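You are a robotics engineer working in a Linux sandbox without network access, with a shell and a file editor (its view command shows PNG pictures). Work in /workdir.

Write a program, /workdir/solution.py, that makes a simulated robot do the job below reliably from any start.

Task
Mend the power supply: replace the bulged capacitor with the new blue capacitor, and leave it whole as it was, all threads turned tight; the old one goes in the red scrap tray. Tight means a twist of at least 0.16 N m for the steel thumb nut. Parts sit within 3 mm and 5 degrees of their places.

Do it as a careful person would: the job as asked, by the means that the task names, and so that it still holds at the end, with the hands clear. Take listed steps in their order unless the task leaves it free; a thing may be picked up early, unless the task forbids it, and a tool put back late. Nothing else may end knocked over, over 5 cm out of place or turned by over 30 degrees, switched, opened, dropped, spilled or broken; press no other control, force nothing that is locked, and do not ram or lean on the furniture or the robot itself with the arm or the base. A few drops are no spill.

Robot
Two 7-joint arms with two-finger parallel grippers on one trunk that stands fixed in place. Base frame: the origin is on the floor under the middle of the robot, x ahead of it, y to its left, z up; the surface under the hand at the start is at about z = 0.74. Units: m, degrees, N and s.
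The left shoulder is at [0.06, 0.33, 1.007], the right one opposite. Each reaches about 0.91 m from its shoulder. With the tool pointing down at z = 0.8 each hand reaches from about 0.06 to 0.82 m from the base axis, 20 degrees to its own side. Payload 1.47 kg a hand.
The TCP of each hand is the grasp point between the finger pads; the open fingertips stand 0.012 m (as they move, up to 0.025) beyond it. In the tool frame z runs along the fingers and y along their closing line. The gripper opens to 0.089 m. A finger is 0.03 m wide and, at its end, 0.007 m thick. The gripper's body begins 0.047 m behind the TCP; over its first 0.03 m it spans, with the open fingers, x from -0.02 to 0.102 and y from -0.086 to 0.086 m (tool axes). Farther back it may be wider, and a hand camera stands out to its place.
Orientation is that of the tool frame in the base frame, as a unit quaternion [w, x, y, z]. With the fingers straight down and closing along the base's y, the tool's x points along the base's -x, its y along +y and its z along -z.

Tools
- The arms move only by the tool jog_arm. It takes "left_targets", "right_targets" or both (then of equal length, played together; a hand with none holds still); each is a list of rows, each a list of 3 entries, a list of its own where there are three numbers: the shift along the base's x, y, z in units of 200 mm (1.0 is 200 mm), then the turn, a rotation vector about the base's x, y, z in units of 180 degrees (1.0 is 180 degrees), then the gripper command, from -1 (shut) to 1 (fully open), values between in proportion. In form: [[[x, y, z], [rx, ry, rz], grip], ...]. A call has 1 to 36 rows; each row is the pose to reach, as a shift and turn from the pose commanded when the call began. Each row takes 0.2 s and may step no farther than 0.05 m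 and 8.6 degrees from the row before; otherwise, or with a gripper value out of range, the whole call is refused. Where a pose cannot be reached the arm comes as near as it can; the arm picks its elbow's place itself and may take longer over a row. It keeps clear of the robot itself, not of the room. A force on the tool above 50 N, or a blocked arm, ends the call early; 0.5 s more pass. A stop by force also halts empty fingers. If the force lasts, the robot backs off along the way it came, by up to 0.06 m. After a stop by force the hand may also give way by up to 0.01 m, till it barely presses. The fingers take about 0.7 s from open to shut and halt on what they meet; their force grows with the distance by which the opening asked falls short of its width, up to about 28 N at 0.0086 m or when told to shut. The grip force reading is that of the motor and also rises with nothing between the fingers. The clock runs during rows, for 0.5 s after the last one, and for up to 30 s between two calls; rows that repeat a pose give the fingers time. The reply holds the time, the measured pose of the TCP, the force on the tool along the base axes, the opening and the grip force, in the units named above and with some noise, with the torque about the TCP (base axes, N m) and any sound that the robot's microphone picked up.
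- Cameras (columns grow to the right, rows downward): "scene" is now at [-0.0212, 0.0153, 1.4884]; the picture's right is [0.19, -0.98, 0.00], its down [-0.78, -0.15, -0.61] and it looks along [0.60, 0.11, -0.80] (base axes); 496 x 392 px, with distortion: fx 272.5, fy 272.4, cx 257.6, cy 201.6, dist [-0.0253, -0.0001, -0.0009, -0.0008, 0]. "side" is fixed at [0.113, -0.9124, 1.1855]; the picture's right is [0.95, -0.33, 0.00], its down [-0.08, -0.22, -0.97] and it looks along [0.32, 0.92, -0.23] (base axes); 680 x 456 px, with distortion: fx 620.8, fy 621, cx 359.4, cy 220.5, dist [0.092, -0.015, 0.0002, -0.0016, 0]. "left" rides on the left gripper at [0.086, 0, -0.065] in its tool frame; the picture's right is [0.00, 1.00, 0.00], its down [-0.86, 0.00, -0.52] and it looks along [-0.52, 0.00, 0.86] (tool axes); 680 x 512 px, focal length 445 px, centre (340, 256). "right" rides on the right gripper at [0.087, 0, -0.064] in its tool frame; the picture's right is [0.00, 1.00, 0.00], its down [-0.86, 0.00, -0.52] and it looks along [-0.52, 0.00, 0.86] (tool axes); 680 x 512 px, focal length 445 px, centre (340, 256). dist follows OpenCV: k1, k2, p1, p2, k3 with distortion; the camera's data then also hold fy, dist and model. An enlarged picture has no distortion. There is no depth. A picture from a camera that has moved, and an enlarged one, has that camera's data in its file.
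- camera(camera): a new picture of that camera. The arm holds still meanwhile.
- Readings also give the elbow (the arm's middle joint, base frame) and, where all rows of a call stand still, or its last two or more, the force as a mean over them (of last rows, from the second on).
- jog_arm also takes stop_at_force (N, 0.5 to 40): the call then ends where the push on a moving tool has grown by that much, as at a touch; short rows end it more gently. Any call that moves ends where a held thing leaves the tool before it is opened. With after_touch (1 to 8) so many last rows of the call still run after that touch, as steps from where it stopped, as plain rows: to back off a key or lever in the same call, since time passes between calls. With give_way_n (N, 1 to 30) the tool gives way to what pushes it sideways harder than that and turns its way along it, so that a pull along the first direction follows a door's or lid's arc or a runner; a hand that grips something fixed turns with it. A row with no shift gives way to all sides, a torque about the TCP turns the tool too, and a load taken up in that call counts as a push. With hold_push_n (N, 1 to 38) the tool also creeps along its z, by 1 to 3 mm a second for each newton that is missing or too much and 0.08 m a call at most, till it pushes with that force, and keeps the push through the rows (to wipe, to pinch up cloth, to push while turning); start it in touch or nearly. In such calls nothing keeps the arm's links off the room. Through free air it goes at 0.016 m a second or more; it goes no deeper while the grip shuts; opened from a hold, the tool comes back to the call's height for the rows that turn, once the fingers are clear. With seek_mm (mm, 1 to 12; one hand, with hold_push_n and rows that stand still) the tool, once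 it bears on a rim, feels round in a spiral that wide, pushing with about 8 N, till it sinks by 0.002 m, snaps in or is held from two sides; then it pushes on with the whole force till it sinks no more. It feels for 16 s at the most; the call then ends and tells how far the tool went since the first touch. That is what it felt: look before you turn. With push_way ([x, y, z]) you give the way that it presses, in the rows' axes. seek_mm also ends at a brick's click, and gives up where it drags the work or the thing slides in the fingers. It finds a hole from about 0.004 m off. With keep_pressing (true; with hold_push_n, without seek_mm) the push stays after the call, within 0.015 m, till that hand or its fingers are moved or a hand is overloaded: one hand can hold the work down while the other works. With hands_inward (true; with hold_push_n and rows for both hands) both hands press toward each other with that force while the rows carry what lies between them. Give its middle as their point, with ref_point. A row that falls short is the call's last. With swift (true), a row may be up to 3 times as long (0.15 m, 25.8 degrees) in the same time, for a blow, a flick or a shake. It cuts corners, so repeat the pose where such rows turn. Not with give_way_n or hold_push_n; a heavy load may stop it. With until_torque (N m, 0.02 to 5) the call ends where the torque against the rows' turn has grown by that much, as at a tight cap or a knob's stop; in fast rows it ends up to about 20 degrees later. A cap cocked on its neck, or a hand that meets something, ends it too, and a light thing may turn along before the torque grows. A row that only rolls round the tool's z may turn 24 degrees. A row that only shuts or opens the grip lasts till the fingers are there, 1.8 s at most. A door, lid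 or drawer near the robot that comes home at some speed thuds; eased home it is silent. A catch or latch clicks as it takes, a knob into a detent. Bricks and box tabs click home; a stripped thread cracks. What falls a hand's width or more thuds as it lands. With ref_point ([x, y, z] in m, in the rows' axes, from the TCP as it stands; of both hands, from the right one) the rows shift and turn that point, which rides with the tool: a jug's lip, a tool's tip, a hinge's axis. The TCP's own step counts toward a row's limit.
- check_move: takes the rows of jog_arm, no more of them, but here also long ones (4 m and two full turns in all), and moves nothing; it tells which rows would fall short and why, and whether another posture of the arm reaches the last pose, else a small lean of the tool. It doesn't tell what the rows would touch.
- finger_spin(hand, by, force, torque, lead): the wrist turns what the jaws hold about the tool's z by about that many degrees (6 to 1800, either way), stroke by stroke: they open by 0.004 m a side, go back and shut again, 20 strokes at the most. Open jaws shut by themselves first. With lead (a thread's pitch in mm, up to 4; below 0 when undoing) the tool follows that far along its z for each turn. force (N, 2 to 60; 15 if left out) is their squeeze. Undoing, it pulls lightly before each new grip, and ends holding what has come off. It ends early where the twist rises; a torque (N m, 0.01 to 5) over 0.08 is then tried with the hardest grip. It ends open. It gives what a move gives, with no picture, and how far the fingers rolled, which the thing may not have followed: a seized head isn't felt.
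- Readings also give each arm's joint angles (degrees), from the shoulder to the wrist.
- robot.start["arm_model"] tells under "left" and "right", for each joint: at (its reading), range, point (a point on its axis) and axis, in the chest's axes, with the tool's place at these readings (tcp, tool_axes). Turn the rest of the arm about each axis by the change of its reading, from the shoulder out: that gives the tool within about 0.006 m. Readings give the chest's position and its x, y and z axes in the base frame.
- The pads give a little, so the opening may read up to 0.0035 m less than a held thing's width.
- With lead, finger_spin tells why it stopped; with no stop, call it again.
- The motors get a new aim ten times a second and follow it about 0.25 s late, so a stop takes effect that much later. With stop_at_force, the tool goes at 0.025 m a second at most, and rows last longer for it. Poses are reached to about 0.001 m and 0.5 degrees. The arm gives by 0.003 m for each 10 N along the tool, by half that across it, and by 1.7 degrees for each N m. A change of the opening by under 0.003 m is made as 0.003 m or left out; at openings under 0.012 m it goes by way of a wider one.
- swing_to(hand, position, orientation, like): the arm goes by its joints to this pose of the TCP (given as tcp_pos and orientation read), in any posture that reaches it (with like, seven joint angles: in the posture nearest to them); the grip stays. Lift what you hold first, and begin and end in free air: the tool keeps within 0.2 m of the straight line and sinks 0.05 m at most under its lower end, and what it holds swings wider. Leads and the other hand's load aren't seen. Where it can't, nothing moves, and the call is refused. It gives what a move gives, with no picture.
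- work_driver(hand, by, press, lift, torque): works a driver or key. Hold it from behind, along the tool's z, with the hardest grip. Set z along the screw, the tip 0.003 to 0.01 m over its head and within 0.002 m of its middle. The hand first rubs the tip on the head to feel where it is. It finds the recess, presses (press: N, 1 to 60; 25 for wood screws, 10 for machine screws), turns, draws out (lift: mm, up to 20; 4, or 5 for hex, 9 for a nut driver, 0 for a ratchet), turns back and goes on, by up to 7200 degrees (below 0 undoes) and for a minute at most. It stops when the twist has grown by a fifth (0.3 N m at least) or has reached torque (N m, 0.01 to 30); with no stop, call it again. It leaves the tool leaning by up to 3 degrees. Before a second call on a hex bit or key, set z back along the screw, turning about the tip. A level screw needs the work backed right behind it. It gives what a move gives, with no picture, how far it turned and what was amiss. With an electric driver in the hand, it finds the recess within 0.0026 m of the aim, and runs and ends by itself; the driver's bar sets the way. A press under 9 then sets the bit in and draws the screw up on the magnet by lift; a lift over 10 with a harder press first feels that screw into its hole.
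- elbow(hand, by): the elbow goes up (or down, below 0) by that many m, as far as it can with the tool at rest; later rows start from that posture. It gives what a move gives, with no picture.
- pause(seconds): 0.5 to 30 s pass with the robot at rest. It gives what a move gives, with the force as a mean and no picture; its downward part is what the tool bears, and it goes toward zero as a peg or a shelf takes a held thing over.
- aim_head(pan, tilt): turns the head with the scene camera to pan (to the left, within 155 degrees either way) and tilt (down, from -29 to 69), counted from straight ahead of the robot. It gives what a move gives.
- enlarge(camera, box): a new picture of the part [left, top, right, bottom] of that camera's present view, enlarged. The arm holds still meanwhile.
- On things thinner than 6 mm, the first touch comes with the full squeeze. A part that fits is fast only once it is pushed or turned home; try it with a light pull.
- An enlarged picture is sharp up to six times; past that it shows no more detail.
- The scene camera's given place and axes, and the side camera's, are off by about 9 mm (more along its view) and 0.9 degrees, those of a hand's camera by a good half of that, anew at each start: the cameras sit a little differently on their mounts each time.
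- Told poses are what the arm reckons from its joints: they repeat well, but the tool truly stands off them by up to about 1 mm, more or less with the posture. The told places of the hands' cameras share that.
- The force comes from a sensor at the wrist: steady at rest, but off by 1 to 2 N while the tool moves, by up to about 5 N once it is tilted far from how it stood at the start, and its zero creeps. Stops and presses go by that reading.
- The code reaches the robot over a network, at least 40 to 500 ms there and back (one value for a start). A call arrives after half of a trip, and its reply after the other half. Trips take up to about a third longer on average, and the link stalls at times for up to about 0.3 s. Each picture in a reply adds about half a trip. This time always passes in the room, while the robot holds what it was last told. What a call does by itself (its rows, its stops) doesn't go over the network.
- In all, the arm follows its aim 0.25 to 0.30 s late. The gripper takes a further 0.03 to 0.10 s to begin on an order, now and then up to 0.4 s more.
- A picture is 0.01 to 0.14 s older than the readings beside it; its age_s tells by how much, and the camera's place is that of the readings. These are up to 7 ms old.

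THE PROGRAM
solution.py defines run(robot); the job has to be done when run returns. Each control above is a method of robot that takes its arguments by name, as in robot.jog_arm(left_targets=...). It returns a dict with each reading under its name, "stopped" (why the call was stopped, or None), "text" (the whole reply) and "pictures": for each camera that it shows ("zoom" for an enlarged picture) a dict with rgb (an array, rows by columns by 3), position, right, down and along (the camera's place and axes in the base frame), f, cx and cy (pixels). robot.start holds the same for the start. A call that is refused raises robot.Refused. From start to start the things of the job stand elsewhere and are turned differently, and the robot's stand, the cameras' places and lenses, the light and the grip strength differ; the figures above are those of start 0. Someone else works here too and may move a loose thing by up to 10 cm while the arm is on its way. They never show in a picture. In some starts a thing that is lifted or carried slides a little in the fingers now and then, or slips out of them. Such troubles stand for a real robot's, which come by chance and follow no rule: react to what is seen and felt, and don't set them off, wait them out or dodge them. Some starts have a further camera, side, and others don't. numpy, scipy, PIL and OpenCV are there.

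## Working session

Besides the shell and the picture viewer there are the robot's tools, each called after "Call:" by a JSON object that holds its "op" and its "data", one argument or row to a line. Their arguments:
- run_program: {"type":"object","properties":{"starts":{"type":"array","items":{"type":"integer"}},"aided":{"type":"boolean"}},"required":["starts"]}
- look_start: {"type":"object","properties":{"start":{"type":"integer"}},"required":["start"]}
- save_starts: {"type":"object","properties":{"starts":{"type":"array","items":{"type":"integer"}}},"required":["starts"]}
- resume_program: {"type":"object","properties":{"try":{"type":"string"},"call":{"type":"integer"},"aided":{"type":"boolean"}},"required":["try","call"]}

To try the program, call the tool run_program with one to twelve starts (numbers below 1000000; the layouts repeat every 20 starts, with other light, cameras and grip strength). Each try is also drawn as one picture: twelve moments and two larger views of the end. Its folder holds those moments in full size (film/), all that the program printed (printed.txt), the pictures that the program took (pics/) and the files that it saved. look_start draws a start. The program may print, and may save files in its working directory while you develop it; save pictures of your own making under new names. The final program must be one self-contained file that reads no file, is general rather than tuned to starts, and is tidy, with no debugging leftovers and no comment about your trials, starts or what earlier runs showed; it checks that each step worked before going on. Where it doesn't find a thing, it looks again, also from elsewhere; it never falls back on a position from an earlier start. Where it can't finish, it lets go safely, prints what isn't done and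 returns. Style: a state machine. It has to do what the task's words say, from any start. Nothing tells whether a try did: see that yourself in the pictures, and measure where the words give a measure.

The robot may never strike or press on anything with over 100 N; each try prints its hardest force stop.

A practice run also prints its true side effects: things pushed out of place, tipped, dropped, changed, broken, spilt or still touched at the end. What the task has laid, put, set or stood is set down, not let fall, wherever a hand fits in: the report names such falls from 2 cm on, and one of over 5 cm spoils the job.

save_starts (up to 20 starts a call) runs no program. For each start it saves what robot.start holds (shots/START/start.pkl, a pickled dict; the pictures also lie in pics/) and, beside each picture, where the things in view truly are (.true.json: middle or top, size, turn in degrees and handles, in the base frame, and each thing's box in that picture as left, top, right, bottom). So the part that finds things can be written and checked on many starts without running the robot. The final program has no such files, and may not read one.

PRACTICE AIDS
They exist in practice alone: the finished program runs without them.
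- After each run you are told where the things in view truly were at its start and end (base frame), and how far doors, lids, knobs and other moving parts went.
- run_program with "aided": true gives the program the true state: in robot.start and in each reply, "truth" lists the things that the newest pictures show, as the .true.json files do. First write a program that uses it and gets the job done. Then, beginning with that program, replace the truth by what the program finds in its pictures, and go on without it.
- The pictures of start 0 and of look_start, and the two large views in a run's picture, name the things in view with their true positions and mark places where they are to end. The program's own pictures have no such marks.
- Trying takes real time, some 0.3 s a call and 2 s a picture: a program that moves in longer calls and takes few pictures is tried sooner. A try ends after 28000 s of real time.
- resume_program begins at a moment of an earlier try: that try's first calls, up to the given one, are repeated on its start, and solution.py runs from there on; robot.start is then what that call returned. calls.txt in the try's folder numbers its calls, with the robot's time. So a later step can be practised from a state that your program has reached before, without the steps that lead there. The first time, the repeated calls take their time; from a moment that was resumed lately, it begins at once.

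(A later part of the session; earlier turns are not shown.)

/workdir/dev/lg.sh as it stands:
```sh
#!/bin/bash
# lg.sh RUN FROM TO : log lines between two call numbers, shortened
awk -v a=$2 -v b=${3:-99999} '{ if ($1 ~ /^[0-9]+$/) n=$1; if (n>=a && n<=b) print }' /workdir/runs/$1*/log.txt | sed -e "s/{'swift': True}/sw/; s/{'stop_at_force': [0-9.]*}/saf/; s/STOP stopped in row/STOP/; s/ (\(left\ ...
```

```bash
cd /workdir && W=200 dev/lg.sh 034_start19 228 335 | cut -c1-190 | sed 's/ Tz=[^ ]*//; s/ J7.*STOP/ STOP/'
```

```text
 228 t=528.4 l n=21 d=[ -0. 1.9 -23.5] r=0.2 saf p=[0.4942 0.0543 0.8817] y=90.3 l=[-0. 0.3] F=[-0.8, 0.6, 1.2] w=0.0468 g=27.6 STOP 8
 229 t=529.3 l n=1 d=[0. 0. 5.6] r=0.0 p=[0.4949 0.0544 0.8883] y=90.5 l=[0.1 0.2] F=[0.0, 1.0, 0.3] w=0.0468 g=27.5 J7=-50 
 230 t=531.5 l n=21 d=[ 1.3 -0.7 -23.7] r=0.4 saf p=[0.4957 0.0534 0.8827] y=89.7 l=[0. 0.3] F=[-1.0, 0.1, 1.1] w=0.0468 g=28.1 STOP 8
 231 t=532.3 l n=1 d=[0. 0. 4.6] r=0.0 p=[0.4968 0.0537 0.8872] y=89.8 l=[0. 0.2] F=[0.4, -0.1, 0.2] w=0.0468 g=27.6 J7=-51 
 232 t=536.9 l n=21 d=[ -2.4 0. -22.9] r=0.2 saf p=[0.4943 0.0532 0.8681] y=90.0 l=[ 0. -0.3] F=[0.1, 0.5, 1.1] w=0.0468 g=28.0 STOP 20
 233 t=538.0 l n=1 d=[0. 0. 0.] r=0.0 p=[0.4943 0.0532 0.868 ] y=90.0 l=[ 0. -0.3] F=[0.1, 0.5, 0.8] w=0.052 g=0.1 J7=-50 
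 234 t=539.0 l n=1 d=[0. 0. 0.] r=0.0 p=[0.4943 0.0532 0.8681] y=90.0 l=[ 0. -0.3] F=[0.2, 0.4, 0.8] w=0.0608 g=0.1 J7=-50 
 235 t=540.7 l n=5 d=[-0.2 0. 65. ] r=0.0 p=[0.4932 0.0538 0.9335] y=90.0 l=[ 0. -0.3] F=[0.1, 0.4, 0.3] w=0.0608 g=0.1 J7=-52 
 236 t=541.5 l n=1 d=[ 2.5 -0.2 -0.8] r=0.3 sw p=[0.4956 0.0533 0.9324] y=90.0 l=[-0.1 0.2] F=[-0.4, 0.5, 0.3] w=0.0608 g=0.0 J7=-52 
 237 camera 'left'
 fit STRIP pic237 r=0.01 [0.4953 0.0659 0.848 ] d=[-0.8 0.6 -0. ] yaw=-90.05 sup=0.90 seen=0.58 tint=1.00 OK 0.2s
== fetch cover (call 237, t=542)
 238 t=543.9 l n=7 d=[-109.9 -133.9 -67.8] r=0.1 sw p=[ 0.3857 -0.0804 0.8641] y=90.1 l=[-0. 0.3] F=[-0.3, 0.4, 0.6] w=0.07 g=0.0 J7=-28 
 239 camera 'left'
 fit COVER pic239 r=0.02 [ 0.3876 -0.0688 0.8 ] d=[ 1.6 -0.2 0. ] yaw=-90.38 sup=0.88 seen=0.41 tint=0.96 OK 0.2s
 fit NUT pic239 r=0.01 [0.4165 0.2162 0.754 ] d=[ -7.2 -15.2 0. ] yaw=-75.03 sup=0.00 seen=0.00 tint=1.00 no 0.1s
 fit LYING_NUT pic239 r=0.03 [0.4153 0.2017 0.7518] d=[ -8.4 -29.7 0. ] yaw=104.97 sup=0.00 seen=0.00 tint=1.00 no 0.5s
 fit OLD_CAP pic239 r=0.01 [0.3496 0.1278 0.798 ] d=[0.1 1.2 0. ] yaw=180.00 sup=1.00 seen=0.24 tint=1.00 OK 0.1s
 fit LYING_OLD_CAP pic239 r=0.07 [0.3521 0.1103 0.7575] d=[ 2.6 -16.3 0. ] yaw=8.59 sup=0.75 seen=0.55 tint=0.80 OK 0.7s
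 fit TRAY pic239 r=0.01 [0.351 0.127 0.768] d=[-0.4 0.7 0. ] yaw=-80.00 sup=0.42 seen=0.36 tint=0.36 no 0.1s
 fit BLOCK pic239 r=0.01 [ 0.5013 -0.1396 0.758 ] d=[-0.9 -0.4 0. ] yaw=-90.07 sup=0.90 seen=0.49 tint=1.00 OK 0.1s
 240 t=550.4 l n=11 d=[ 1.6 -0.2 -64.8] r=0.4 saf p=[ 0.388 -0.0804 0.7993] y=89.6 l=[-0.1 0.2] F=[0.1, 0.5, 0.9] w=0.07 g=0.1 J7=-25 
 241 t=552.2 l n=1 d=[0. 0. 0.] r=0.0 p=[ 0.388 -0.0805 0.7995] y=89.6 l=[-0.2 0.2] F=[0.2, -0.4, 0.6] w=0.056 g=27.7 J7=-25 
 242 t=553.5 l n=3 d=[ 0. 0. 20.] r=0.0 p=[ 0.3884 -0.0807 0.8201] y=89.6 l=[-0.1 0.2] F=[0.4, 0.5, -0.9] w=0.056 g=27.9 J7=-26 
== put_on cover (call 242, t=554)
 243 t=557.8 l n=18 d=[108.3 134.3 111.8] r=0.4 {'swift': False} p=[0.4967 0.0542 0.931 ] y=90.2 l=[0.1 0.1] F=[0.3, 0.6, -1.3] w=0.056 g=27.8 J7=-52 
 244 pause {'seconds': 0.5}
 245 camera 'left'
 fit HOLE pic245 r=0.01 [ 0.4974 -0.0175 0.9313] d=[ 0.6 -1.2 -0.2] yaw=0.00 sup=0.97 seen=1.00 tint=1.00 OK 0.1s
 246 t=563.0 l n=7 d=[ -0.9 1.1 -65.9] r=0.1 saf p=[0.4953 0.0549 0.8655] y=90.2 l=[0.1 0.1] F=[0.1, 0.4, -0.9] w=0.056 g=27.8 J7=-50 
 247 t=565.1 l n=17 d=[ 0. -0. -19.] r=0.1 saf p=[0.4949 0.0544 0.8605] y=90.0 l=[0. 0.2] F=[0.0, 0.6, -1.2] w=0.056 g=28.1 STOP 8
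 248 t=566.0 l n=1 d=[0. 0. 5.] r=0.0 p=[0.4957 0.0549 0.8657] y=89.9 l=[0.1 0.1] F=[-0.3, 0.4, -0.8] w=0.056 g=28.1 J7=-50 
 249 t=568.0 l n=17 d=[ -0.1 -0.9 -19.1] r=0.2 saf p=[0.4955 0.0541 0.8602] y=90.0 l=[-0.6 -0. ] F=[0.4, 0.6, -1.1] w=0.056 g=28.0 STOP 7
 250 t=569.7 l n=1 d=[0. 0. 5.3] r=0.0 p=[0.4953 0.0543 0.8657] y=90.0 l=[-0.6 -0. ] F=[-0.1, 0.6, -1.5] w=0.056 g=27.5 J7=-51 
 251 t=572.1 l n=17 d=[ -0.1 1.6 -19.1] r=0.5 saf p=[0.4951 0.0556 0.8602] y=89.8 l=[-0.2 0.1] F=[-0.1, 0.4, -1.3] w=0.056 g=28.1 STOP 9
 252 t=572.9 l n=1 d=[0. 0. 5.3] r=0.0 p=[0.4951 0.0551 0.8654] y=89.8 l=[0.1 0.1] F=[-0.2, 0.8, -1.4] w=0.056 g=27.6 J7=-50 
 253 t=574.9 l n=17 d=[ 1.2 -0.4 -18.9] r=0.2 saf p=[0.4959 0.0547 0.8608] y=89.8 l=[-0.2 0.3] F=[-0.7, 0.2, 0.1] w=0.056 g=28.0 STOP 7
 254 t=575.8 l n=1 d=[0. 0. 4.7] r=0.0 p=[0.4963 0.0551 0.8654] y=89.6 l=[-0.1 0.4] F=[-1.2, 0.2, -1.6] w=0.056 g=27.8 J7=-51 
 255 t=578.0 l n=17 d=[ -1.9 -0.1 -18.9] r=0.3 saf p=[0.4942 0.0546 0.8595] y=90.2 l=[0.1 0.4] F=[-0.7, 0.8, -1.7] w=0.056 g=27.7 STOP 8
 256 t=579.7 l n=1 d=[0. 0. 6.] r=0.0 p=[0.4945 0.0545 0.8655] y=90.2 l=[0.1 0.4] F=[0.0, 0.5, -1.1] w=0.056 g=27.7 J7=-50 
 257 t=582.0 l n=17 d=[ 1.6 -0.4 -19. ] r=0.4 saf p=[0.4957 0.0544 0.8599] y=89.9 l=[-0.6 -0.2] F=[-2.4, 0.8, 0.4] w=0.056 g=28.5 STOP 9
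 258 t=582.9 l n=1 d=[0. 0. 5.6] r=0.0 p=[0.4953 0.0546 0.8658] y=90.0 l=[-0.5 -0.2] F=[-0.7, 0.8, -1.5] w=0.056 g=27.9 J7=-50 
 259 t=585.2 l n=18 d=[ -0.8 1. -19.2] r=0.5 saf p=[0.4951 0.0556 0.8597] y=89.8 l=[-0.2 0.4] F=[-0.3, 0.4, -0.9] w=0.056 g=27.9 STOP 9
 260 t=586.0 l n=1 d=[0. 0. 5.8] r=0.0 p=[0.495 0.0557 0.8652] y=89.9 l=[0.2 0.5] F=[0.0, 0.6, -1.3] w=0.056 g=27.4 J7=-50 
 261 t=588.2 l n=17 d=[ 1. -0.1 -18.8] r=0.4 saf p=[0.4959 0.0553 0.8607] y=89.9 l=[-0.2 -0.1] F=[-0.2, 0.9, -1.1] w=0.056 g=27.9 STOP 8
 262 t=589.0 l n=1 d=[0. 0. 4.8] r=0.0 p=[0.4956 0.0553 0.8649] y=89.8 l=[-0.2 -0.1] F=[0.1, 0.8, -1.0] w=0.056 g=28.0 J7=-50 
 263 t=591.4 l n=17 d=[ -1.1 -1.2 -18.6] r=0.3 saf p=[0.4948 0.054 0.8595] y=89.8 l=[-0.1 0.6] F=[-0.8, 1.0, 0.1] w=0.056 g=27.5 STOP 9
 264 t=592.3 l n=1 d=[0. 0. 6.] r=0.0 p=[0.4956 0.0546 0.8651] y=89.8 l=[0.2 0.5] F=[-0.3, 0.3, -1.1] w=0.056 g=27.4 J7=-50 
PRINT put_on: the cover does not go over the studs
== recover cover (call 264, t=592)
 265 t=595.0 l n=9 d=[ 0. 0. 20.] r=0.0 saf p=[0.495 0.0546 0.8862] y=89.8 l=[0.1 0.4] F=[-0.4, 0.9, -1.4] w=0.056 g=28.1 J7=-51 
== park cover (call 265, t=595)
 266 t=600.1 l n=18 d=[-108.5 -133.8 -61.1] r=0.5 {'swift': False} p=[ 0.3877 -0.079 0.8253] y=89.7 l=[-0.3 0. ] F=[0.2, 0.7, -1.7] w=0.056 g=27.7 J7=-27 
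 267 t=604.4 l n=21 d=[ -0.3 -0.1 -33.2] r=0.1 saf p=[ 0.3869 -0.0795 0.7996] y=89.7 l=[0. 0.2] F=[-0.2, 0.7, 0.2] w=0.056 g=27.5 STOP 17
 268 t=605.4 l n=1 d=[0. 0. 0.] r=0.0 p=[ 0.3868 -0.0793 0.7997] y=89.7 l=[-0.5 0. ] F=[0.1, 1.0, 0.5] w=0.0616 g=0.1 J7=-26 
 269 t=606.4 l n=1 d=[0. 0. 0.] r=0.0 p=[ 0.3868 -0.0793 0.7997] y=89.7 l=[-0.5 0. ] F=[0.1, 0.9, 0.5] w=0.0704 g=0.0 J7=-26 
 270 t=608.9 l n=5 d=[ 0.1 -0. 65. ] r=0.0 p=[ 0.3869 -0.0788 0.8647] y=89.7 l=[-0.5 0. ] F=[-0.6, 0.8, 0.3] w=0.0704 g=0.0 J7=-30 
== fetch cover (call 270, t=609)
 271 t=609.8 l n=1 d=[ 0.5 -1.7 0. ] r=0.3 sw p=[ 0.3874 -0.081 0.8646] y=89.7 l=[0. 0.2] F=[-0.2, 0.8, 0.0] w=0.0704 g=0.1 J7=-29 
 272 camera 'left'
 fit COVER pic272 r=0.02 [ 0.3882 -0.068 0.8 ] d=[0.7 0.8 0. ] yaw=-90.23 sup=0.90 seen=0.41 tint=0.95 OK 0.2s
 fit NUT pic272 r=0.01 [0.4165 0.2162 0.754 ] d=[ -7.2 -15.2 0. ] yaw=-75.03 sup=0.00 seen=0.00 tint=1.00 no 0.1s
 fit LYING_NUT pic272 r=0.03 [0.4153 0.2017 0.7518] d=[ -8.4 -29.7 0. ] yaw=104.97 sup=0.00 seen=0.00 tint=1.00 no 0.4s
 fit LYING_OLD_CAP pic272 r=0.01 [0.3527 0.112 0.7575] d=[0.6 1.7 0. ] yaw=10.06 sup=0.63 seen=0.55 tint=0.90 OK 0.1s
 fit OLD_CAP pic272 r=0.07 [0.3818 0.0608 0.798 ] d=[ 29.7 -49.5 0. ] yaw=8.59 sup=0.36 seen=0.69 tint=1.00 no 0.4s
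 fit TRAY pic272 r=0.01 [0.3512 0.1267 0.768 ] d=[-0.2 0.4 0. ] yaw=-80.00 sup=0.42 seen=0.36 tint=0.36 no 0.2s
 fit BLOCK pic272 r=0.01 [ 0.5014 -0.1397 0.758 ] d=[-0.8 -0.5 0. ] yaw=-90.00 sup=0.92 seen=0.49 tint=1.00 OK 0.1s
 273 t=615.9 l n=11 d=[ 0.7 0.9 -65. ] r=0.1 saf p=[ 0.3879 -0.0801 0.799 ] y=89.7 l=[0. 0.2] F=[0.1, 0.5, 0.1] w=0.0704 g=0.1 J7=-25 
 274 t=617.5 l n=1 d=[0. 0. 0.] r=0.0 p=[ 0.3877 -0.0801 0.7993] y=89.8 l=[-0.1 -0.1] F=[-0.2, 0.6, 5.6] w=0.056 g=27.5 J7=-25 
 275 t=618.7 l n=3 d=[ 0. 0. 20.] r=0.0 p=[ 0.3874 -0.08 0.8195] y=89.8 l=[-0.1 -0.2] F=[0.2, 0.6, -1.3] w=0.056 g=27.4 J7=-26 
== put_on cover (call 275, t=619)
 276 t=623.0 l n=18 d=[108.1 133.3 111.8] r=0.3 {'swift': False} p=[0.4967 0.0527 0.9313] y=89.8 l=[-0.1 -0.2] F=[-0.4, 0.9, -0.9] w=0.056 g=27.2 J7=-53 
 277 pause {'seconds': 0.5}
 278 camera 'left'
 fit HOLE pic278 r=0.01 [ 0.4965 -0.0179 0.9316] d=[ 0.5 -0.6 -0.2] yaw=0.00 sup=0.96 seen=1.00 tint=1.00 OK 0.1s
 279 t=628.2 l n=7 d=[ -0.7 0.8 -66. ] r=0.0 saf p=[0.4951 0.0538 0.8646] y=89.8 l=[-0. -0.2] F=[0.1, 0.9, -1.2] w=0.056 g=27.6 J7=-50 
 280 t=630.4 l n=17 d=[ 0.1 0. -18.9] r=0.0 saf p=[0.4952 0.0535 0.8598] y=89.8 l=[-0. -0.2] F=[0.1, 0.5, -1.1] w=0.056 g=27.3 STOP 8
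 281 t=631.2 l n=1 d=[0. 0. 5.5] r=0.0 p=[0.4951 0.0539 0.8651] y=89.8 l=[-0.1 -0.2] F=[0.4, 0.8, -1.2] w=0.056 g=27.3 J7=-50 
 282 t=633.4 l n=17 d=[ 0.3 -0.9 -18.9] r=0.2 saf p=[0.4951 0.0526 0.8599] y=90.2 l=[-0.2 -0.2] F=[-0.7, 0.6, 0.0] w=0.056 g=27.8 STOP 8
 283 t=634.2 l n=1 d=[0. 0. 5.4] r=0.0 p=[0.4952 0.0531 0.8651] y=90.2 l=[-0.1 -0.2] F=[-0.3, 0.7, -1.6] w=0.056 g=27.7 J7=-50 
 284 t=636.5 l n=17 d=[ 0.3 2. -18.9] r=0.2 saf p=[0.4952 0.0547 0.8599] y=90.2 l=[-0.2 0.4] F=[-0.4, 0.7, -0.6] w=0.056 g=27.9 STOP 9
 285 t=637.4 l n=1 d=[0. 0. 5.4] r=0.0 p=[0.4955 0.0543 0.8653] y=90.1 l=[-0.2 0.3] F=[-0.5, 0.7, -1.4] w=0.056 g=27.6 J7=-51 
 286 t=639.5 l n=17 d=[ 1. -0.5 -19. ] r=0.5 saf p=[0.4961 0.0541 0.8601] y=89.8 l=[-0.4 -0.1] F=[-2.0, 0.9, 0.2] w=0.056 g=27.4 STOP 8
 287 t=640.4 l n=1 d=[0. 0. 5.2] r=0.0 p=[0.4961 0.0544 0.8646] y=89.7 l=[-0.1 -0.1] F=[-2.9, 1.1, -1.5] w=0.056 g=27.9 J7=-51 
 288 t=642.4 l n=17 d=[ -1.7 -0.2 -19. ] r=0.4 saf p=[0.4955 0.0536 0.8611] y=90.2 l=[ 0.6 -0.4] F=[-0.5, 0.7, -1.1] w=0.056 g=27.5 STOP 7
 289 t=643.2 l n=1 d=[0. 0. 4.2] r=0.0 p=[0.4954 0.054 0.8648] y=90.2 l=[ 0.4 -0.6] F=[-0.6, 0.7, -1.2] w=0.056 g=27.1 J7=-50 
 290 t=645.4 l n=17 d=[ 0.7 -0.7 -18.7] r=0.7 saf p=[0.4955 0.0531 0.8596] y=89.6 l=[-0.2 0. ] F=[-1.2, 1.0, 0.1] w=0.056 g=28.1 STOP 8
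 291 t=646.2 l n=1 d=[0. 0. 5.7] r=0.0 p=[0.4956 0.0534 0.8657] y=89.7 l=[-0.2 -0.2] F=[-0.1, 1.1, -1.5] w=0.056 g=27.4 J7=-51 
 292 t=648.7 l n=18 d=[ -0.8 1.3 -19.3] r=0.3 saf p=[0.4952 0.0548 0.8597] y=90.2 l=[-0.2 -0. ] F=[-0.5, 0.8, -0.1] w=0.056 g=27.7 STOP 9
 293 t=649.5 l n=1 d=[0. 0. 5.6] r=0.0 p=[0.4948 0.055 0.8651] y=90.2 l=[-0.2 -0. ] F=[-0.2, 0.7, -1.0] w=0.056 g=27.7 J7=-50 
 294 t=651.6 l n=17 d=[ 1.2 -0.3 -18.9] r=0.2 saf p=[0.4958 0.054 0.8602] y=90.2 l=[-0.2 -0. ] F=[-1.2, 0.4, -1.3] w=0.056 g=27.4 STOP 7
 295 t=652.4 l n=1 d=[0. 0. 5.1] r=0.0 p=[0.4962 0.0546 0.865 ] y=89.8 l=[-0.1 0.1] F=[-2.4, 1.2, -1.3] w=0.056 g=27.8 J7=-51 
 296 t=654.8 l n=17 d=[ -1.1 -0.8 -19. ] r=0.2 saf p=[0.4948 0.0536 0.8582] y=89.7 l=[0.1 0.1] F=[-1.1, 1.1, -0.8] w=0.056 g=27.0 STOP 9
 297 t=655.6 l n=1 d=[0. 0. 7.1] r=0.0 p=[0.4956 0.0539 0.8666] y=89.8 l=[ 0. -0.] F=[-0.3, 0.7, -0.9] w=0.056 g=27.5 J7=-51 
PRINT put_on: the cover does not go over the studs
== recover cover (call 297, t=656)
 298 t=658.4 l n=9 d=[ 0. 0. 20.] r=0.0 saf p=[0.4951 0.0534 0.8865] y=89.8 l=[ 0. -0.] F=[-0.1, 0.7, -1.0] w=0.056 g=27.7 J7=-51 
== park cover (call 298, t=658)
 299 t=662.8 l n=18 d=[-107.7 -133.1 -62. ] r=0.1 {'swift': False} p=[ 0.3871 -0.0797 0.8242] y=89.8 l=[0. 0.2] F=[-0.6, 0.8, -1.2] w=0.056 g=28.3 J7=-27 
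 300 t=667.1 l n=21 d=[ 0.1 0.1 -33. ] r=0.1 saf p=[ 0.3875 -0.08 0.7994] y=89.8 l=[0.1 0.1] F=[-0.8, 0.7, -0.3] w=0.056 g=28.0 STOP 17
 301 t=668.6 l n=1 d=[0. 0. 0.] r=0.0 p=[ 0.3877 -0.0791 0.7991] y=89.8 l=[0. 0.2] F=[-0.1, 0.5, 0.8] w=0.0616 g=0.1 J7=-26 
 302 t=669.6 l n=1 d=[0. 0. 0.] r=0.0 p=[ 0.3877 -0.0791 0.7991] y=89.8 l=[0. 0.2] F=[-0.2, 0.6, 0.8] w=0.0704 g=0.1 J7=-26 
 303 t=671.4 l n=5 d=[ 0. -0. 65.] r=0.0 p=[ 0.3878 -0.0796 0.8642] y=89.8 l=[-0.2 0. ] F=[-0.1, 0.7, 0.5] w=0.0704 g=0.0 J7=-29 
== fetch cover (call 303, t=671)
 304 t=672.3 l n=1 d=[ 0.4 -0.2 0.4] r=0.1 sw p=[ 0.3877 -0.0797 0.8642] y=89.8 l=[ 0. -0.] F=[-0.1, 0.6, 0.5] w=0.0704 g=0.1 J7=-29 
 305 camera 'left'
 fit COVER pic305 r=0.02 [ 0.3886 -0.0667 0.8 ] d=[0.4 1.3 0. ] yaw=-90.20 sup=0.87 seen=0.41 tint=0.95 OK 0.2s
 fit NUT pic305 r=0.01 [0.4165 0.2162 0.754 ] d=[ -7.2 -15.2 0. ] yaw=-75.03 sup=0.00 seen=0.00 tint=1.00 no 0.1s
 fit LYING_NUT pic305 r=0.03 [0.4153 0.2017 0.7518] d=[ -8.4 -29.7 0. ] yaw=104.97 sup=0.00 seen=0.00 tint=1.00 no 0.4s
 fit LYING_OLD_CAP pic305 r=0.01 [0.3502 0.1233 0.7575] d=[-1.9 13. 0. ] yaw=9.32 sup=0.79 seen=0.45 tint=0.99 OK 0.1s
 fit TRAY pic305 r=0.01 [0.3512 0.1257 0.768 ] d=[-0.3 -0.6 0. ] yaw=-79.79 sup=0.40 seen=0.36 tint=0.42 no 0.2s
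 fit BLOCK pic305 r=0.01 [ 0.5012 -0.1395 0.758 ] d=[-1. -0.4 0. ] yaw=-89.96 sup=0.85 seen=0.48 tint=1.00 OK 0.1s
 306 t=678.1 l n=11 d=[ 0.6 1.2 -64.8] r=0.0 saf p=[ 0.3884 -0.0784 0.8 ] y=89.8 l=[ 0. -0.] F=[-0.3, 0.7, 0.6] w=0.0704 g=0.0 J7=-26 
 307 t=679.7 l n=1 d=[0. 0. 0.] r=0.0 p=[ 0.3883 -0.0784 0.8001] y=89.8 l=[-0.1 -0.1] F=[-0.2, 0.5, 1.0] w=0.056 g=27.8 J7=-26 
 308 t=681.1 l n=3 d=[ 0. 0. 20.] r=0.0 p=[ 0.3895 -0.0799 0.824 ] y=89.8 l=[-0.2 -0.2] F=[-0.5, 1.3, 3.7] w=0.0456 g=0.0 J7=-27 
PRINT fetch: the load left the left hand
== recover cover (call 308, t=681)
 309 t=682.9 l n=1 d=[0. 0. 0.] r=0.0 p=[ 0.3892 -0.0797 0.8237] y=89.7 l=[-0.2 0. ] F=[-0.6, 0.7, 0.7] w=0.0508 g=0.1 J7=-27 
 310 t=684.0 l n=1 d=[0. 0. 0.] r=0.0 p=[ 0.3892 -0.0797 0.8238] y=89.7 l=[-0.2 0. ] F=[-0.5, 0.7, 0.8] w=0.06 g=0.0 J7=-27 
 311 t=685.8 l n=5 d=[-0.1 0.1 65. ] r=0.0 p=[ 0.3886 -0.078 0.8849] y=89.7 l=[-0.2 0. ] F=[-0.6, 0.4, 0.7] w=0.06 g=0.1 J7=-31 
== search cover (call 311, t=686)
 312 t=687.2 l n=4 d=[ -2.4 -26. 125.1] r=5.1 sw p=[ 0.3853 -0.1043 1.0097] y=84.6 l=[ 0.2 -0.3] F=[0.4, 0.4, 0.3] w=0.0888 g=0.1 J7=-36 
 313 camera 'left'
 314 t=691.0 l n=14 d=[-55.6 544.2 67.2] r=117.6 sw p=[0.3296 0.4405 1.0769] y=-157.9 l=[0.1 0.2] F=[-0.1, 0.9, 0.3] w=0.0888 g=0.1 J7=1 
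 315 t=694.7 r n=11 d=[ 88. 394.2 -66.9] r=60.7 sw p=[ 0.4175 -0.0469 1.0099] y=-141.6 l=[-0.2 0.2] F=[0.3, 0.0, -0.3] w=0.0888 g=0.0 J7=-5 
 316 camera 'right'
 fit NUT pic313 r=0.01 [0.4254 0.2336 0.754 ] d=[1.7 2.2 0. ] yaw=-75.03 sup=0.95 seen=1.00 tint=1.00 OK 0.1s
 fit NUT pic313 r=0.01 [ 0.5878 -0.1436 0.754 ] d=[-1.2 -0.9 0. ] yaw=-45.03 sup=0.78 seen=1.00 tint=1.00 OK 0.1s
 fit LYING_OLD_CAP pic313 r=0.01 [0.3504 0.1194 0.7575] d=[-1.7 9.1 0. ] yaw=5.59 sup=0.73 seen=1.00 tint=0.90 OK 0.1s
 fit TRAY pic313 r=0.01 [0.3516 0.1265 0.768 ] d=[0.2 0.3 0. ] yaw=-77.93 sup=0.81 seen=1.00 tint=0.71 OK 0.1s
 fit BLOCK pic313 r=0.01 [ 0.5015 -0.1395 0.758 ] d=[-0.6 -0.3 0. ] yaw=-90.06 sup=0.85 seen=1.00 tint=1.00 OK 0.1s
 fit NUT pic316 r=0.01 [ 0.5851 -0.1418 0.754 ] d=[-2.6 1.8 0. ] yaw=-45.03 sup=0.81 seen=0.61 tint=1.00 OK 0.1s
 fit LYING_OLD_CAP pic316 r=0.01 [0.3491 0.1127 0.7575] d=[-1.3 -6.7 0. ] yaw=-3.93 sup=0.45 seen=0.68 tint=0.82 no 0.1s
 fit OLD_CAP pic316 r=0.07 [0.3461 0.1269 0.798 ] d=[-4.3 7.5 0. ] yaw=5.59 sup=0.73 seen=1.00 tint=1.00 OK 0.3s
 fit TRAY pic316 r=0.01 [0.3458 0.1271 0.768 ] d=[-5.8 0.6 0. ] yaw=-77.60 sup=0.85 seen=0.46 tint=1.00 OK 0.1s
 fit BLOCK pic316 r=0.01 [ 0.499 -0.1384 0.758 ] d=[-2.5 1.1 0. ] yaw=-89.87 sup=0.95 seen=1.00 tint=1.00 OK 0.1s
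== fetch cover (call 316, t=695)
 317 t=708.8 r n=11 d=[ -87.7 -393.9 67. ] r=60.6 sw p=[ 0.3305 -0.439 1.0773] y=158.1 l=[-0.2 -0.2] F=[0.3, 0.5, -0.3] w=0.0888 g=0.1 J7=-9 
 318 t=712.6 l n=15 d=[ 62.6 -520.5 -212.2] r=112.3 sw p=[ 0.3922 -0.0808 0.8647] y=89.8 l=[-0.1 -0.1] F=[-0.3, 0.7, 0.2] w=0.07 g=0.1 J7=-30 
 319 camera 'left'
 fit COVER pic319 r=0.02 [ 0.3923 -0.0679 0.8 ] d=[-0.2 0.5 0. ] yaw=-90.19 sup=0.85 seen=0.41 tint=0.96 OK 0.2s
 fit NUT pic319 r=0.01 [0.4182 0.2184 0.754 ] d=[ -7.2 -15.2 0. ] yaw=-75.03 sup=0.00 seen=0.00 tint=1.00 no 0.1s
 fit LYING_NUT pic319 r=0.03 [0.417 0.2039 0.7518] d=[ -8.4 -29.7 0. ] yaw=104.97 sup=0.00 seen=0.00 tint=1.00 no 0.4s
 fit OLD_CAP pic319 r=0.01 [0.3494 0.1278 0.798 ] d=[3.4 0.9 0. ] yaw=5.59 sup=0.97 seen=0.23 tint=1.00 OK 0.1s
 fit LYING_OLD_CAP pic319 r=0.07 [0.3434 0.159 0.7575] d=[-2.7 32. 0. ] yaw=-169.14 sup=0.70 seen=0.55 tint=0.99 OK 0.7s
 fit TRAY pic319 r=0.01 [0.3511 0.1258 0.768 ] d=[-0.5 -0.7 0. ] yaw=-79.79 sup=0.43 seen=0.37 tint=0.42 no 0.1s
 fit BLOCK pic319 r=0.01 [ 0.5014 -0.1395 0.758 ] d=[ 2.3 -1.1 0. ] yaw=-90.11 sup=0.85 seen=0.51 tint=1.00 OK 0.1s
 320 t=719.1 l n=11 d=[ -0.2 0.6 -65. ] r=0.0 saf p=[ 0.3927 -0.08 0.7995] y=89.8 l=[-0.1 -0.1] F=[-0.7, 0.6, 0.4] w=0.07 g=0.1 J7=-27 
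 321 t=720.9 l n=1 d=[0. 0. 0.] r=0.0 p=[ 0.3925 -0.0802 0.7999] y=89.8 l=[-0.2 0. ] F=[-0.8, 0.2, 0.7] w=0.056 g=27.6 J7=-27 
 322 t=722.1 l n=3 d=[ 0. 0. 20.] r=0.0 p=[ 0.3929 -0.0803 0.8198] y=89.8 l=[-0.2 0. ] F=[-0.6, 0.7, -1.7] w=0.056 g=27.6 J7=-28 
== put_on cover (call 322, t=722)
 323 t=726.8 l n=20 d=[103.6 133. 112.2] r=0.2 {'swift': False} p=[0.4959 0.0537 0.9321] y=90.0 l=[-0.1 0.1] F=[-0.9, 0.6, -1.3] w=0.056 g=27.9 J7=-53 
 324 pause {'seconds': 0.5}
 325 camera 'left'
 fit HOLE pic325 r=0.01 [ 0.4966 -0.0177 0.9321] d=[ 0.9 -1.3 -0.2] yaw=0.00 sup=0.96 seen=1.00 tint=1.00 OK 0.1s
 326 t=732.0 l n=7 d=[ -1.2 1.2 -66. ] r=0.1 saf p=[0.4953 0.0545 0.8662] y=90.0 l=[-0.1 0.1] F=[-0.2, 0.4, -1.3] w=0.056 g=27.7 J7=-51 
 327 t=734.3 l n=17 d=[ -0.1 -0. -19.1] r=0.0 saf p=[0.4949 0.0539 0.8598] y=89.8 l=[0. 0.2] F=[-1.0, 0.7, -1.6] w=0.056 g=28.0 STOP 9
 328 t=735.2 l n=1 d=[0. 0. 6.1] r=0.0 p=[0.4955 0.054 0.8666] y=90.0 l=[-0.2 -0. ] F=[-0.3, 0.5, -1.0] w=0.056 g=27.2 J7=-51 
 329 t=737.6 l n=18 d=[ -0.5 -0.6 -19.5] r=0.2 saf p=[0.4944 0.0536 0.8599] y=90.4 l=[-0.2 0.1] F=[-0.9, 1.2, 0.4] w=0.056 g=27.9 STOP 9
 330 t=738.6 l n=1 d=[0. 0. 6.] r=0.0 p=[0.4944 0.0535 0.8663] y=90.5 l=[-0.1 0.1] F=[-0.6, 0.5, -1.4] w=0.056 g=27.6 J7=-51 
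 331 t=741.2 l n=18 d=[ 0.4 1.8 -19.3] r=0.4 saf p=[0.4947 0.0553 0.8598] y=89.8 l=[-0.1 0.1] F=[-1.0, 0.9, -1.5] w=0.056 g=27.5 STOP 10
 332 t=742.0 l n=1 d=[0. 0. 6.1] r=0.0 p=[0.4947 0.0552 0.866 ] y=90.0 l=[-0.2 -0. ] F=[-0.1, 1.0, -1.5] w=0.056 g=27.5 J7=-51 
 333 t=744.3 l n=17 d=[ 1.1 -0.9 -19.1] r=0.2 saf p=[0.4954 0.0541 0.8602] y=89.8 l=[-0.5 0.2] F=[-2.6, 0.9, -1.1] w=0.056 g=27.8 STOP 9
 334 t=745.1 l n=1 d=[0. 0. 5.7] r=0.0 p=[0.496 0.0544 0.8662] y=90.0 l=[-0.5 -0. ] F=[-1.0, 1.1, -1.7] w=0.056 g=27.7 J7=-52 
 335 t=747.7 l n=18 d=[ -2. 0. -19.2] r=0.4 saf p=[0.4941 0.0546 0.8601] y=90.5 l=[ 0.1 -0.4] F=[0.3, 0.2, -1.1] w=0.056 g=28.0 STOP 10
```

```bash
cd /workdir && grep -c "click" runs/034_*/log.txt; awk '/== plug_in/,/== fetch/' runs/034_start2/log.txt | cut -c1-200 | sed 's/ Tz=[^ ]*//'; grep -n "heard" runs/034_start2/log.txt | sed 's/ d=.*heard/ heard/'
```

```text
runs/034_start14/log.txt:0
runs/034_start15/log.txt:0
runs/034_start16/log.txt:0
runs/034_start17/log.txt:0
runs/034_start18/log.txt:0
runs/034_start19/log.txt:0
runs/034_start2/log.txt:0
runs/034_start6/log.txt:0
== plug_in new capacitor (call 202, t=606)
  203 t=613.9 l n=35 d=[ 131.2 -128.5   54.5] r=138.5 {'swift': False} p=[0.6564 0.0433 0.8683] y=135.2 l=[0.1 0.2] F=[0.3, 0.4, -0.7] w=0.0267 g=27.7 J7=-13 J4=69 
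  204 pause {'seconds': 0.5}
  205 camera {'camera': 'left'}
     fit NEW_CAP pic205 r=0.01 [0.6552 0.0434 0.8683] d=[-1.5  0.5  0. ] yaw=-134.64 sup=0.72 seen=1.00 tint=1.00 OK 0.1s
  206 t=618.5 l n=4 d=[  1.4  -0.3 -17. ] r=0.5 {'stop_at_force': 3.0} p=[0.6582 0.0429 0.8512] y=135.3 l=[0.1 0.2] F=[0.2, 0.0, -0.4] w=0.0267 g=27.7 J7=-13 J4=70 
  207 t=621.2 l n=12 d=[ -0.    0.  -12.9] r=0.0 {'stop_at_force': 3.0} p=[0.6578 0.0431 0.8452] y=135.8 l=[0.1 0.2] F=[0.7, 0.0, 0.4] w=0.0267 g=28.1 J7=-12 J4=70 STOP stopped in row 9 (left
  208 t=624.2 l n=10 d=[0. 0. 0.] r=0.0 {'hold_push_n': 20} p=[0.6583 0.0425 0.8377] y=135.8 l=[0.1 0.2] F=[-10.7, 6.0, 20.7] w=0.0267 g=28.0 J7=-12 J4=70  heard: snap
  209 t=625.5 l n=1 d=[0.  0.  6.3] r=0.0  p=[0.6583 0.0425 0.8377] y=135.8 l=[0.1 0.2] F=[-5.8, 3.3, 11.0] w=0.0267 g=28.1 J7=-12 J4=70 
  210 t=626.7 l n=1 d=[0.  0.  3.4] r=0.0  p=[0.6583 0.0425 0.8377] y=135.8 l=[-0.1  0.1] F=[-3.7, 2.2, 6.7] w=0.0267 g=27.4 J7=-12 J4=70 
  211 t=627.9 l n=1 d=[0.  0.  2.1] r=0.0  p=[0.6583 0.0425 0.8377] y=135.8 l=[-0.1  0.1] F=[-2.1, 1.4, 4.0] w=0.0267 g=27.7 J7=-12 J4=71 
  212 t=629.1 l n=1 d=[0.  0.  1.3] r=0.0  p=[0.6583 0.0426 0.8377] y=135.8 l=[-0.1  0.1] F=[-1.7, 1.0, 2.6] w=0.0267 g=28.0 J7=-12 J4=71 
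  213 t=630.2 l n=1 d=[0.  0.  0.9] r=0.0  p=[0.6582 0.0426 0.8377] y=135.8 l=[-0.1  0.1] F=[-0.8, 0.5, 2.1] w=0.0267 g=27.6 J7=-12 J4=71 
  214 t=631.5 l n=1 d=[-0.2  0.3  0. ] r=0.3  p=[0.6582 0.0426 0.8378] y=135.3 l=[-0.1  0. ] F=[-0.9, 0.7, 2.6] w=0.0267 g=27.3 J7=-13 J4=71 
  215 t=633.2 l n=4 d=[0. 0. 2.] r=0.0  p=[0.6582 0.0427 0.8378] y=135.3 l=[-0.1  0. ] F=[0.6, -0.1, -1.9] w=0.0267 g=28.3 J7=-13 J4=71 
  216 t=635.0 l n=8 d=[0. 0. 8.] r=0.0 {'stop_at_force': 4} p=[0.6582 0.0426 0.8378] y=135.3 l=[-0.1  0.1] F=[-1.1, 0.5, -1.7] w=0.0267 g=28.2 J7=-13 J4=71 STOP stopped in row 4 (left hand): th
  217 t=636.6 l n=1 d=[0. 0. 0.] r=0.0  p=[0.6582 0.0425 0.8378] y=135.3 l=[0.4 0.1] F=[0.5, 0.2, 0.1] w=0.0323 g=0.1 J7=-13 J4=70 
  218 t=638.0 l n=1 d=[0. 0. 0.] r=0.0  p=[0.6582 0.0426 0.8377] y=135.3 l=[0.4 0.1] F=[0.3, 0.4, 0.0] w=0.0405 g=0.1 J7=-13 J4=70 
  219 t=640.0 l n=5 d=[ 0.1  0.  65. ] r=0.0  p=[0.6579 0.0426 0.9031] y=135.3 l=[0.4 0.1] F=[-0.1, 0.3, -0.3] w=0.0405 g=0.1 J7=-14 J4=65 
  220 t=641.7 l n=1 d=[-4.7  4.  10. ] r=0.4 {'swift': True} p=[0.6531 0.0471 0.9128] y=134.8 l=[0.  0.1] F=[0.4, 0.2, -0.2] w=0.0888 g=0.0 J7=-14 J4=67 
  221 camera {'camera': 'left'}
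     fit NEW_CAP pic221 r=0.01 [0.6579 0.0422 0.838 ] d=[ 1.  -0.8  0. ] yaw=-134.91 sup=0.72 seen=1.00 tint=1.00 OK 0.0s
== fetch clamp bar (call 221, t=642)
251:  188 t=572.0 l n=13 heard: pop
287:  208 t=624.2 l n=10 heard: snap
```

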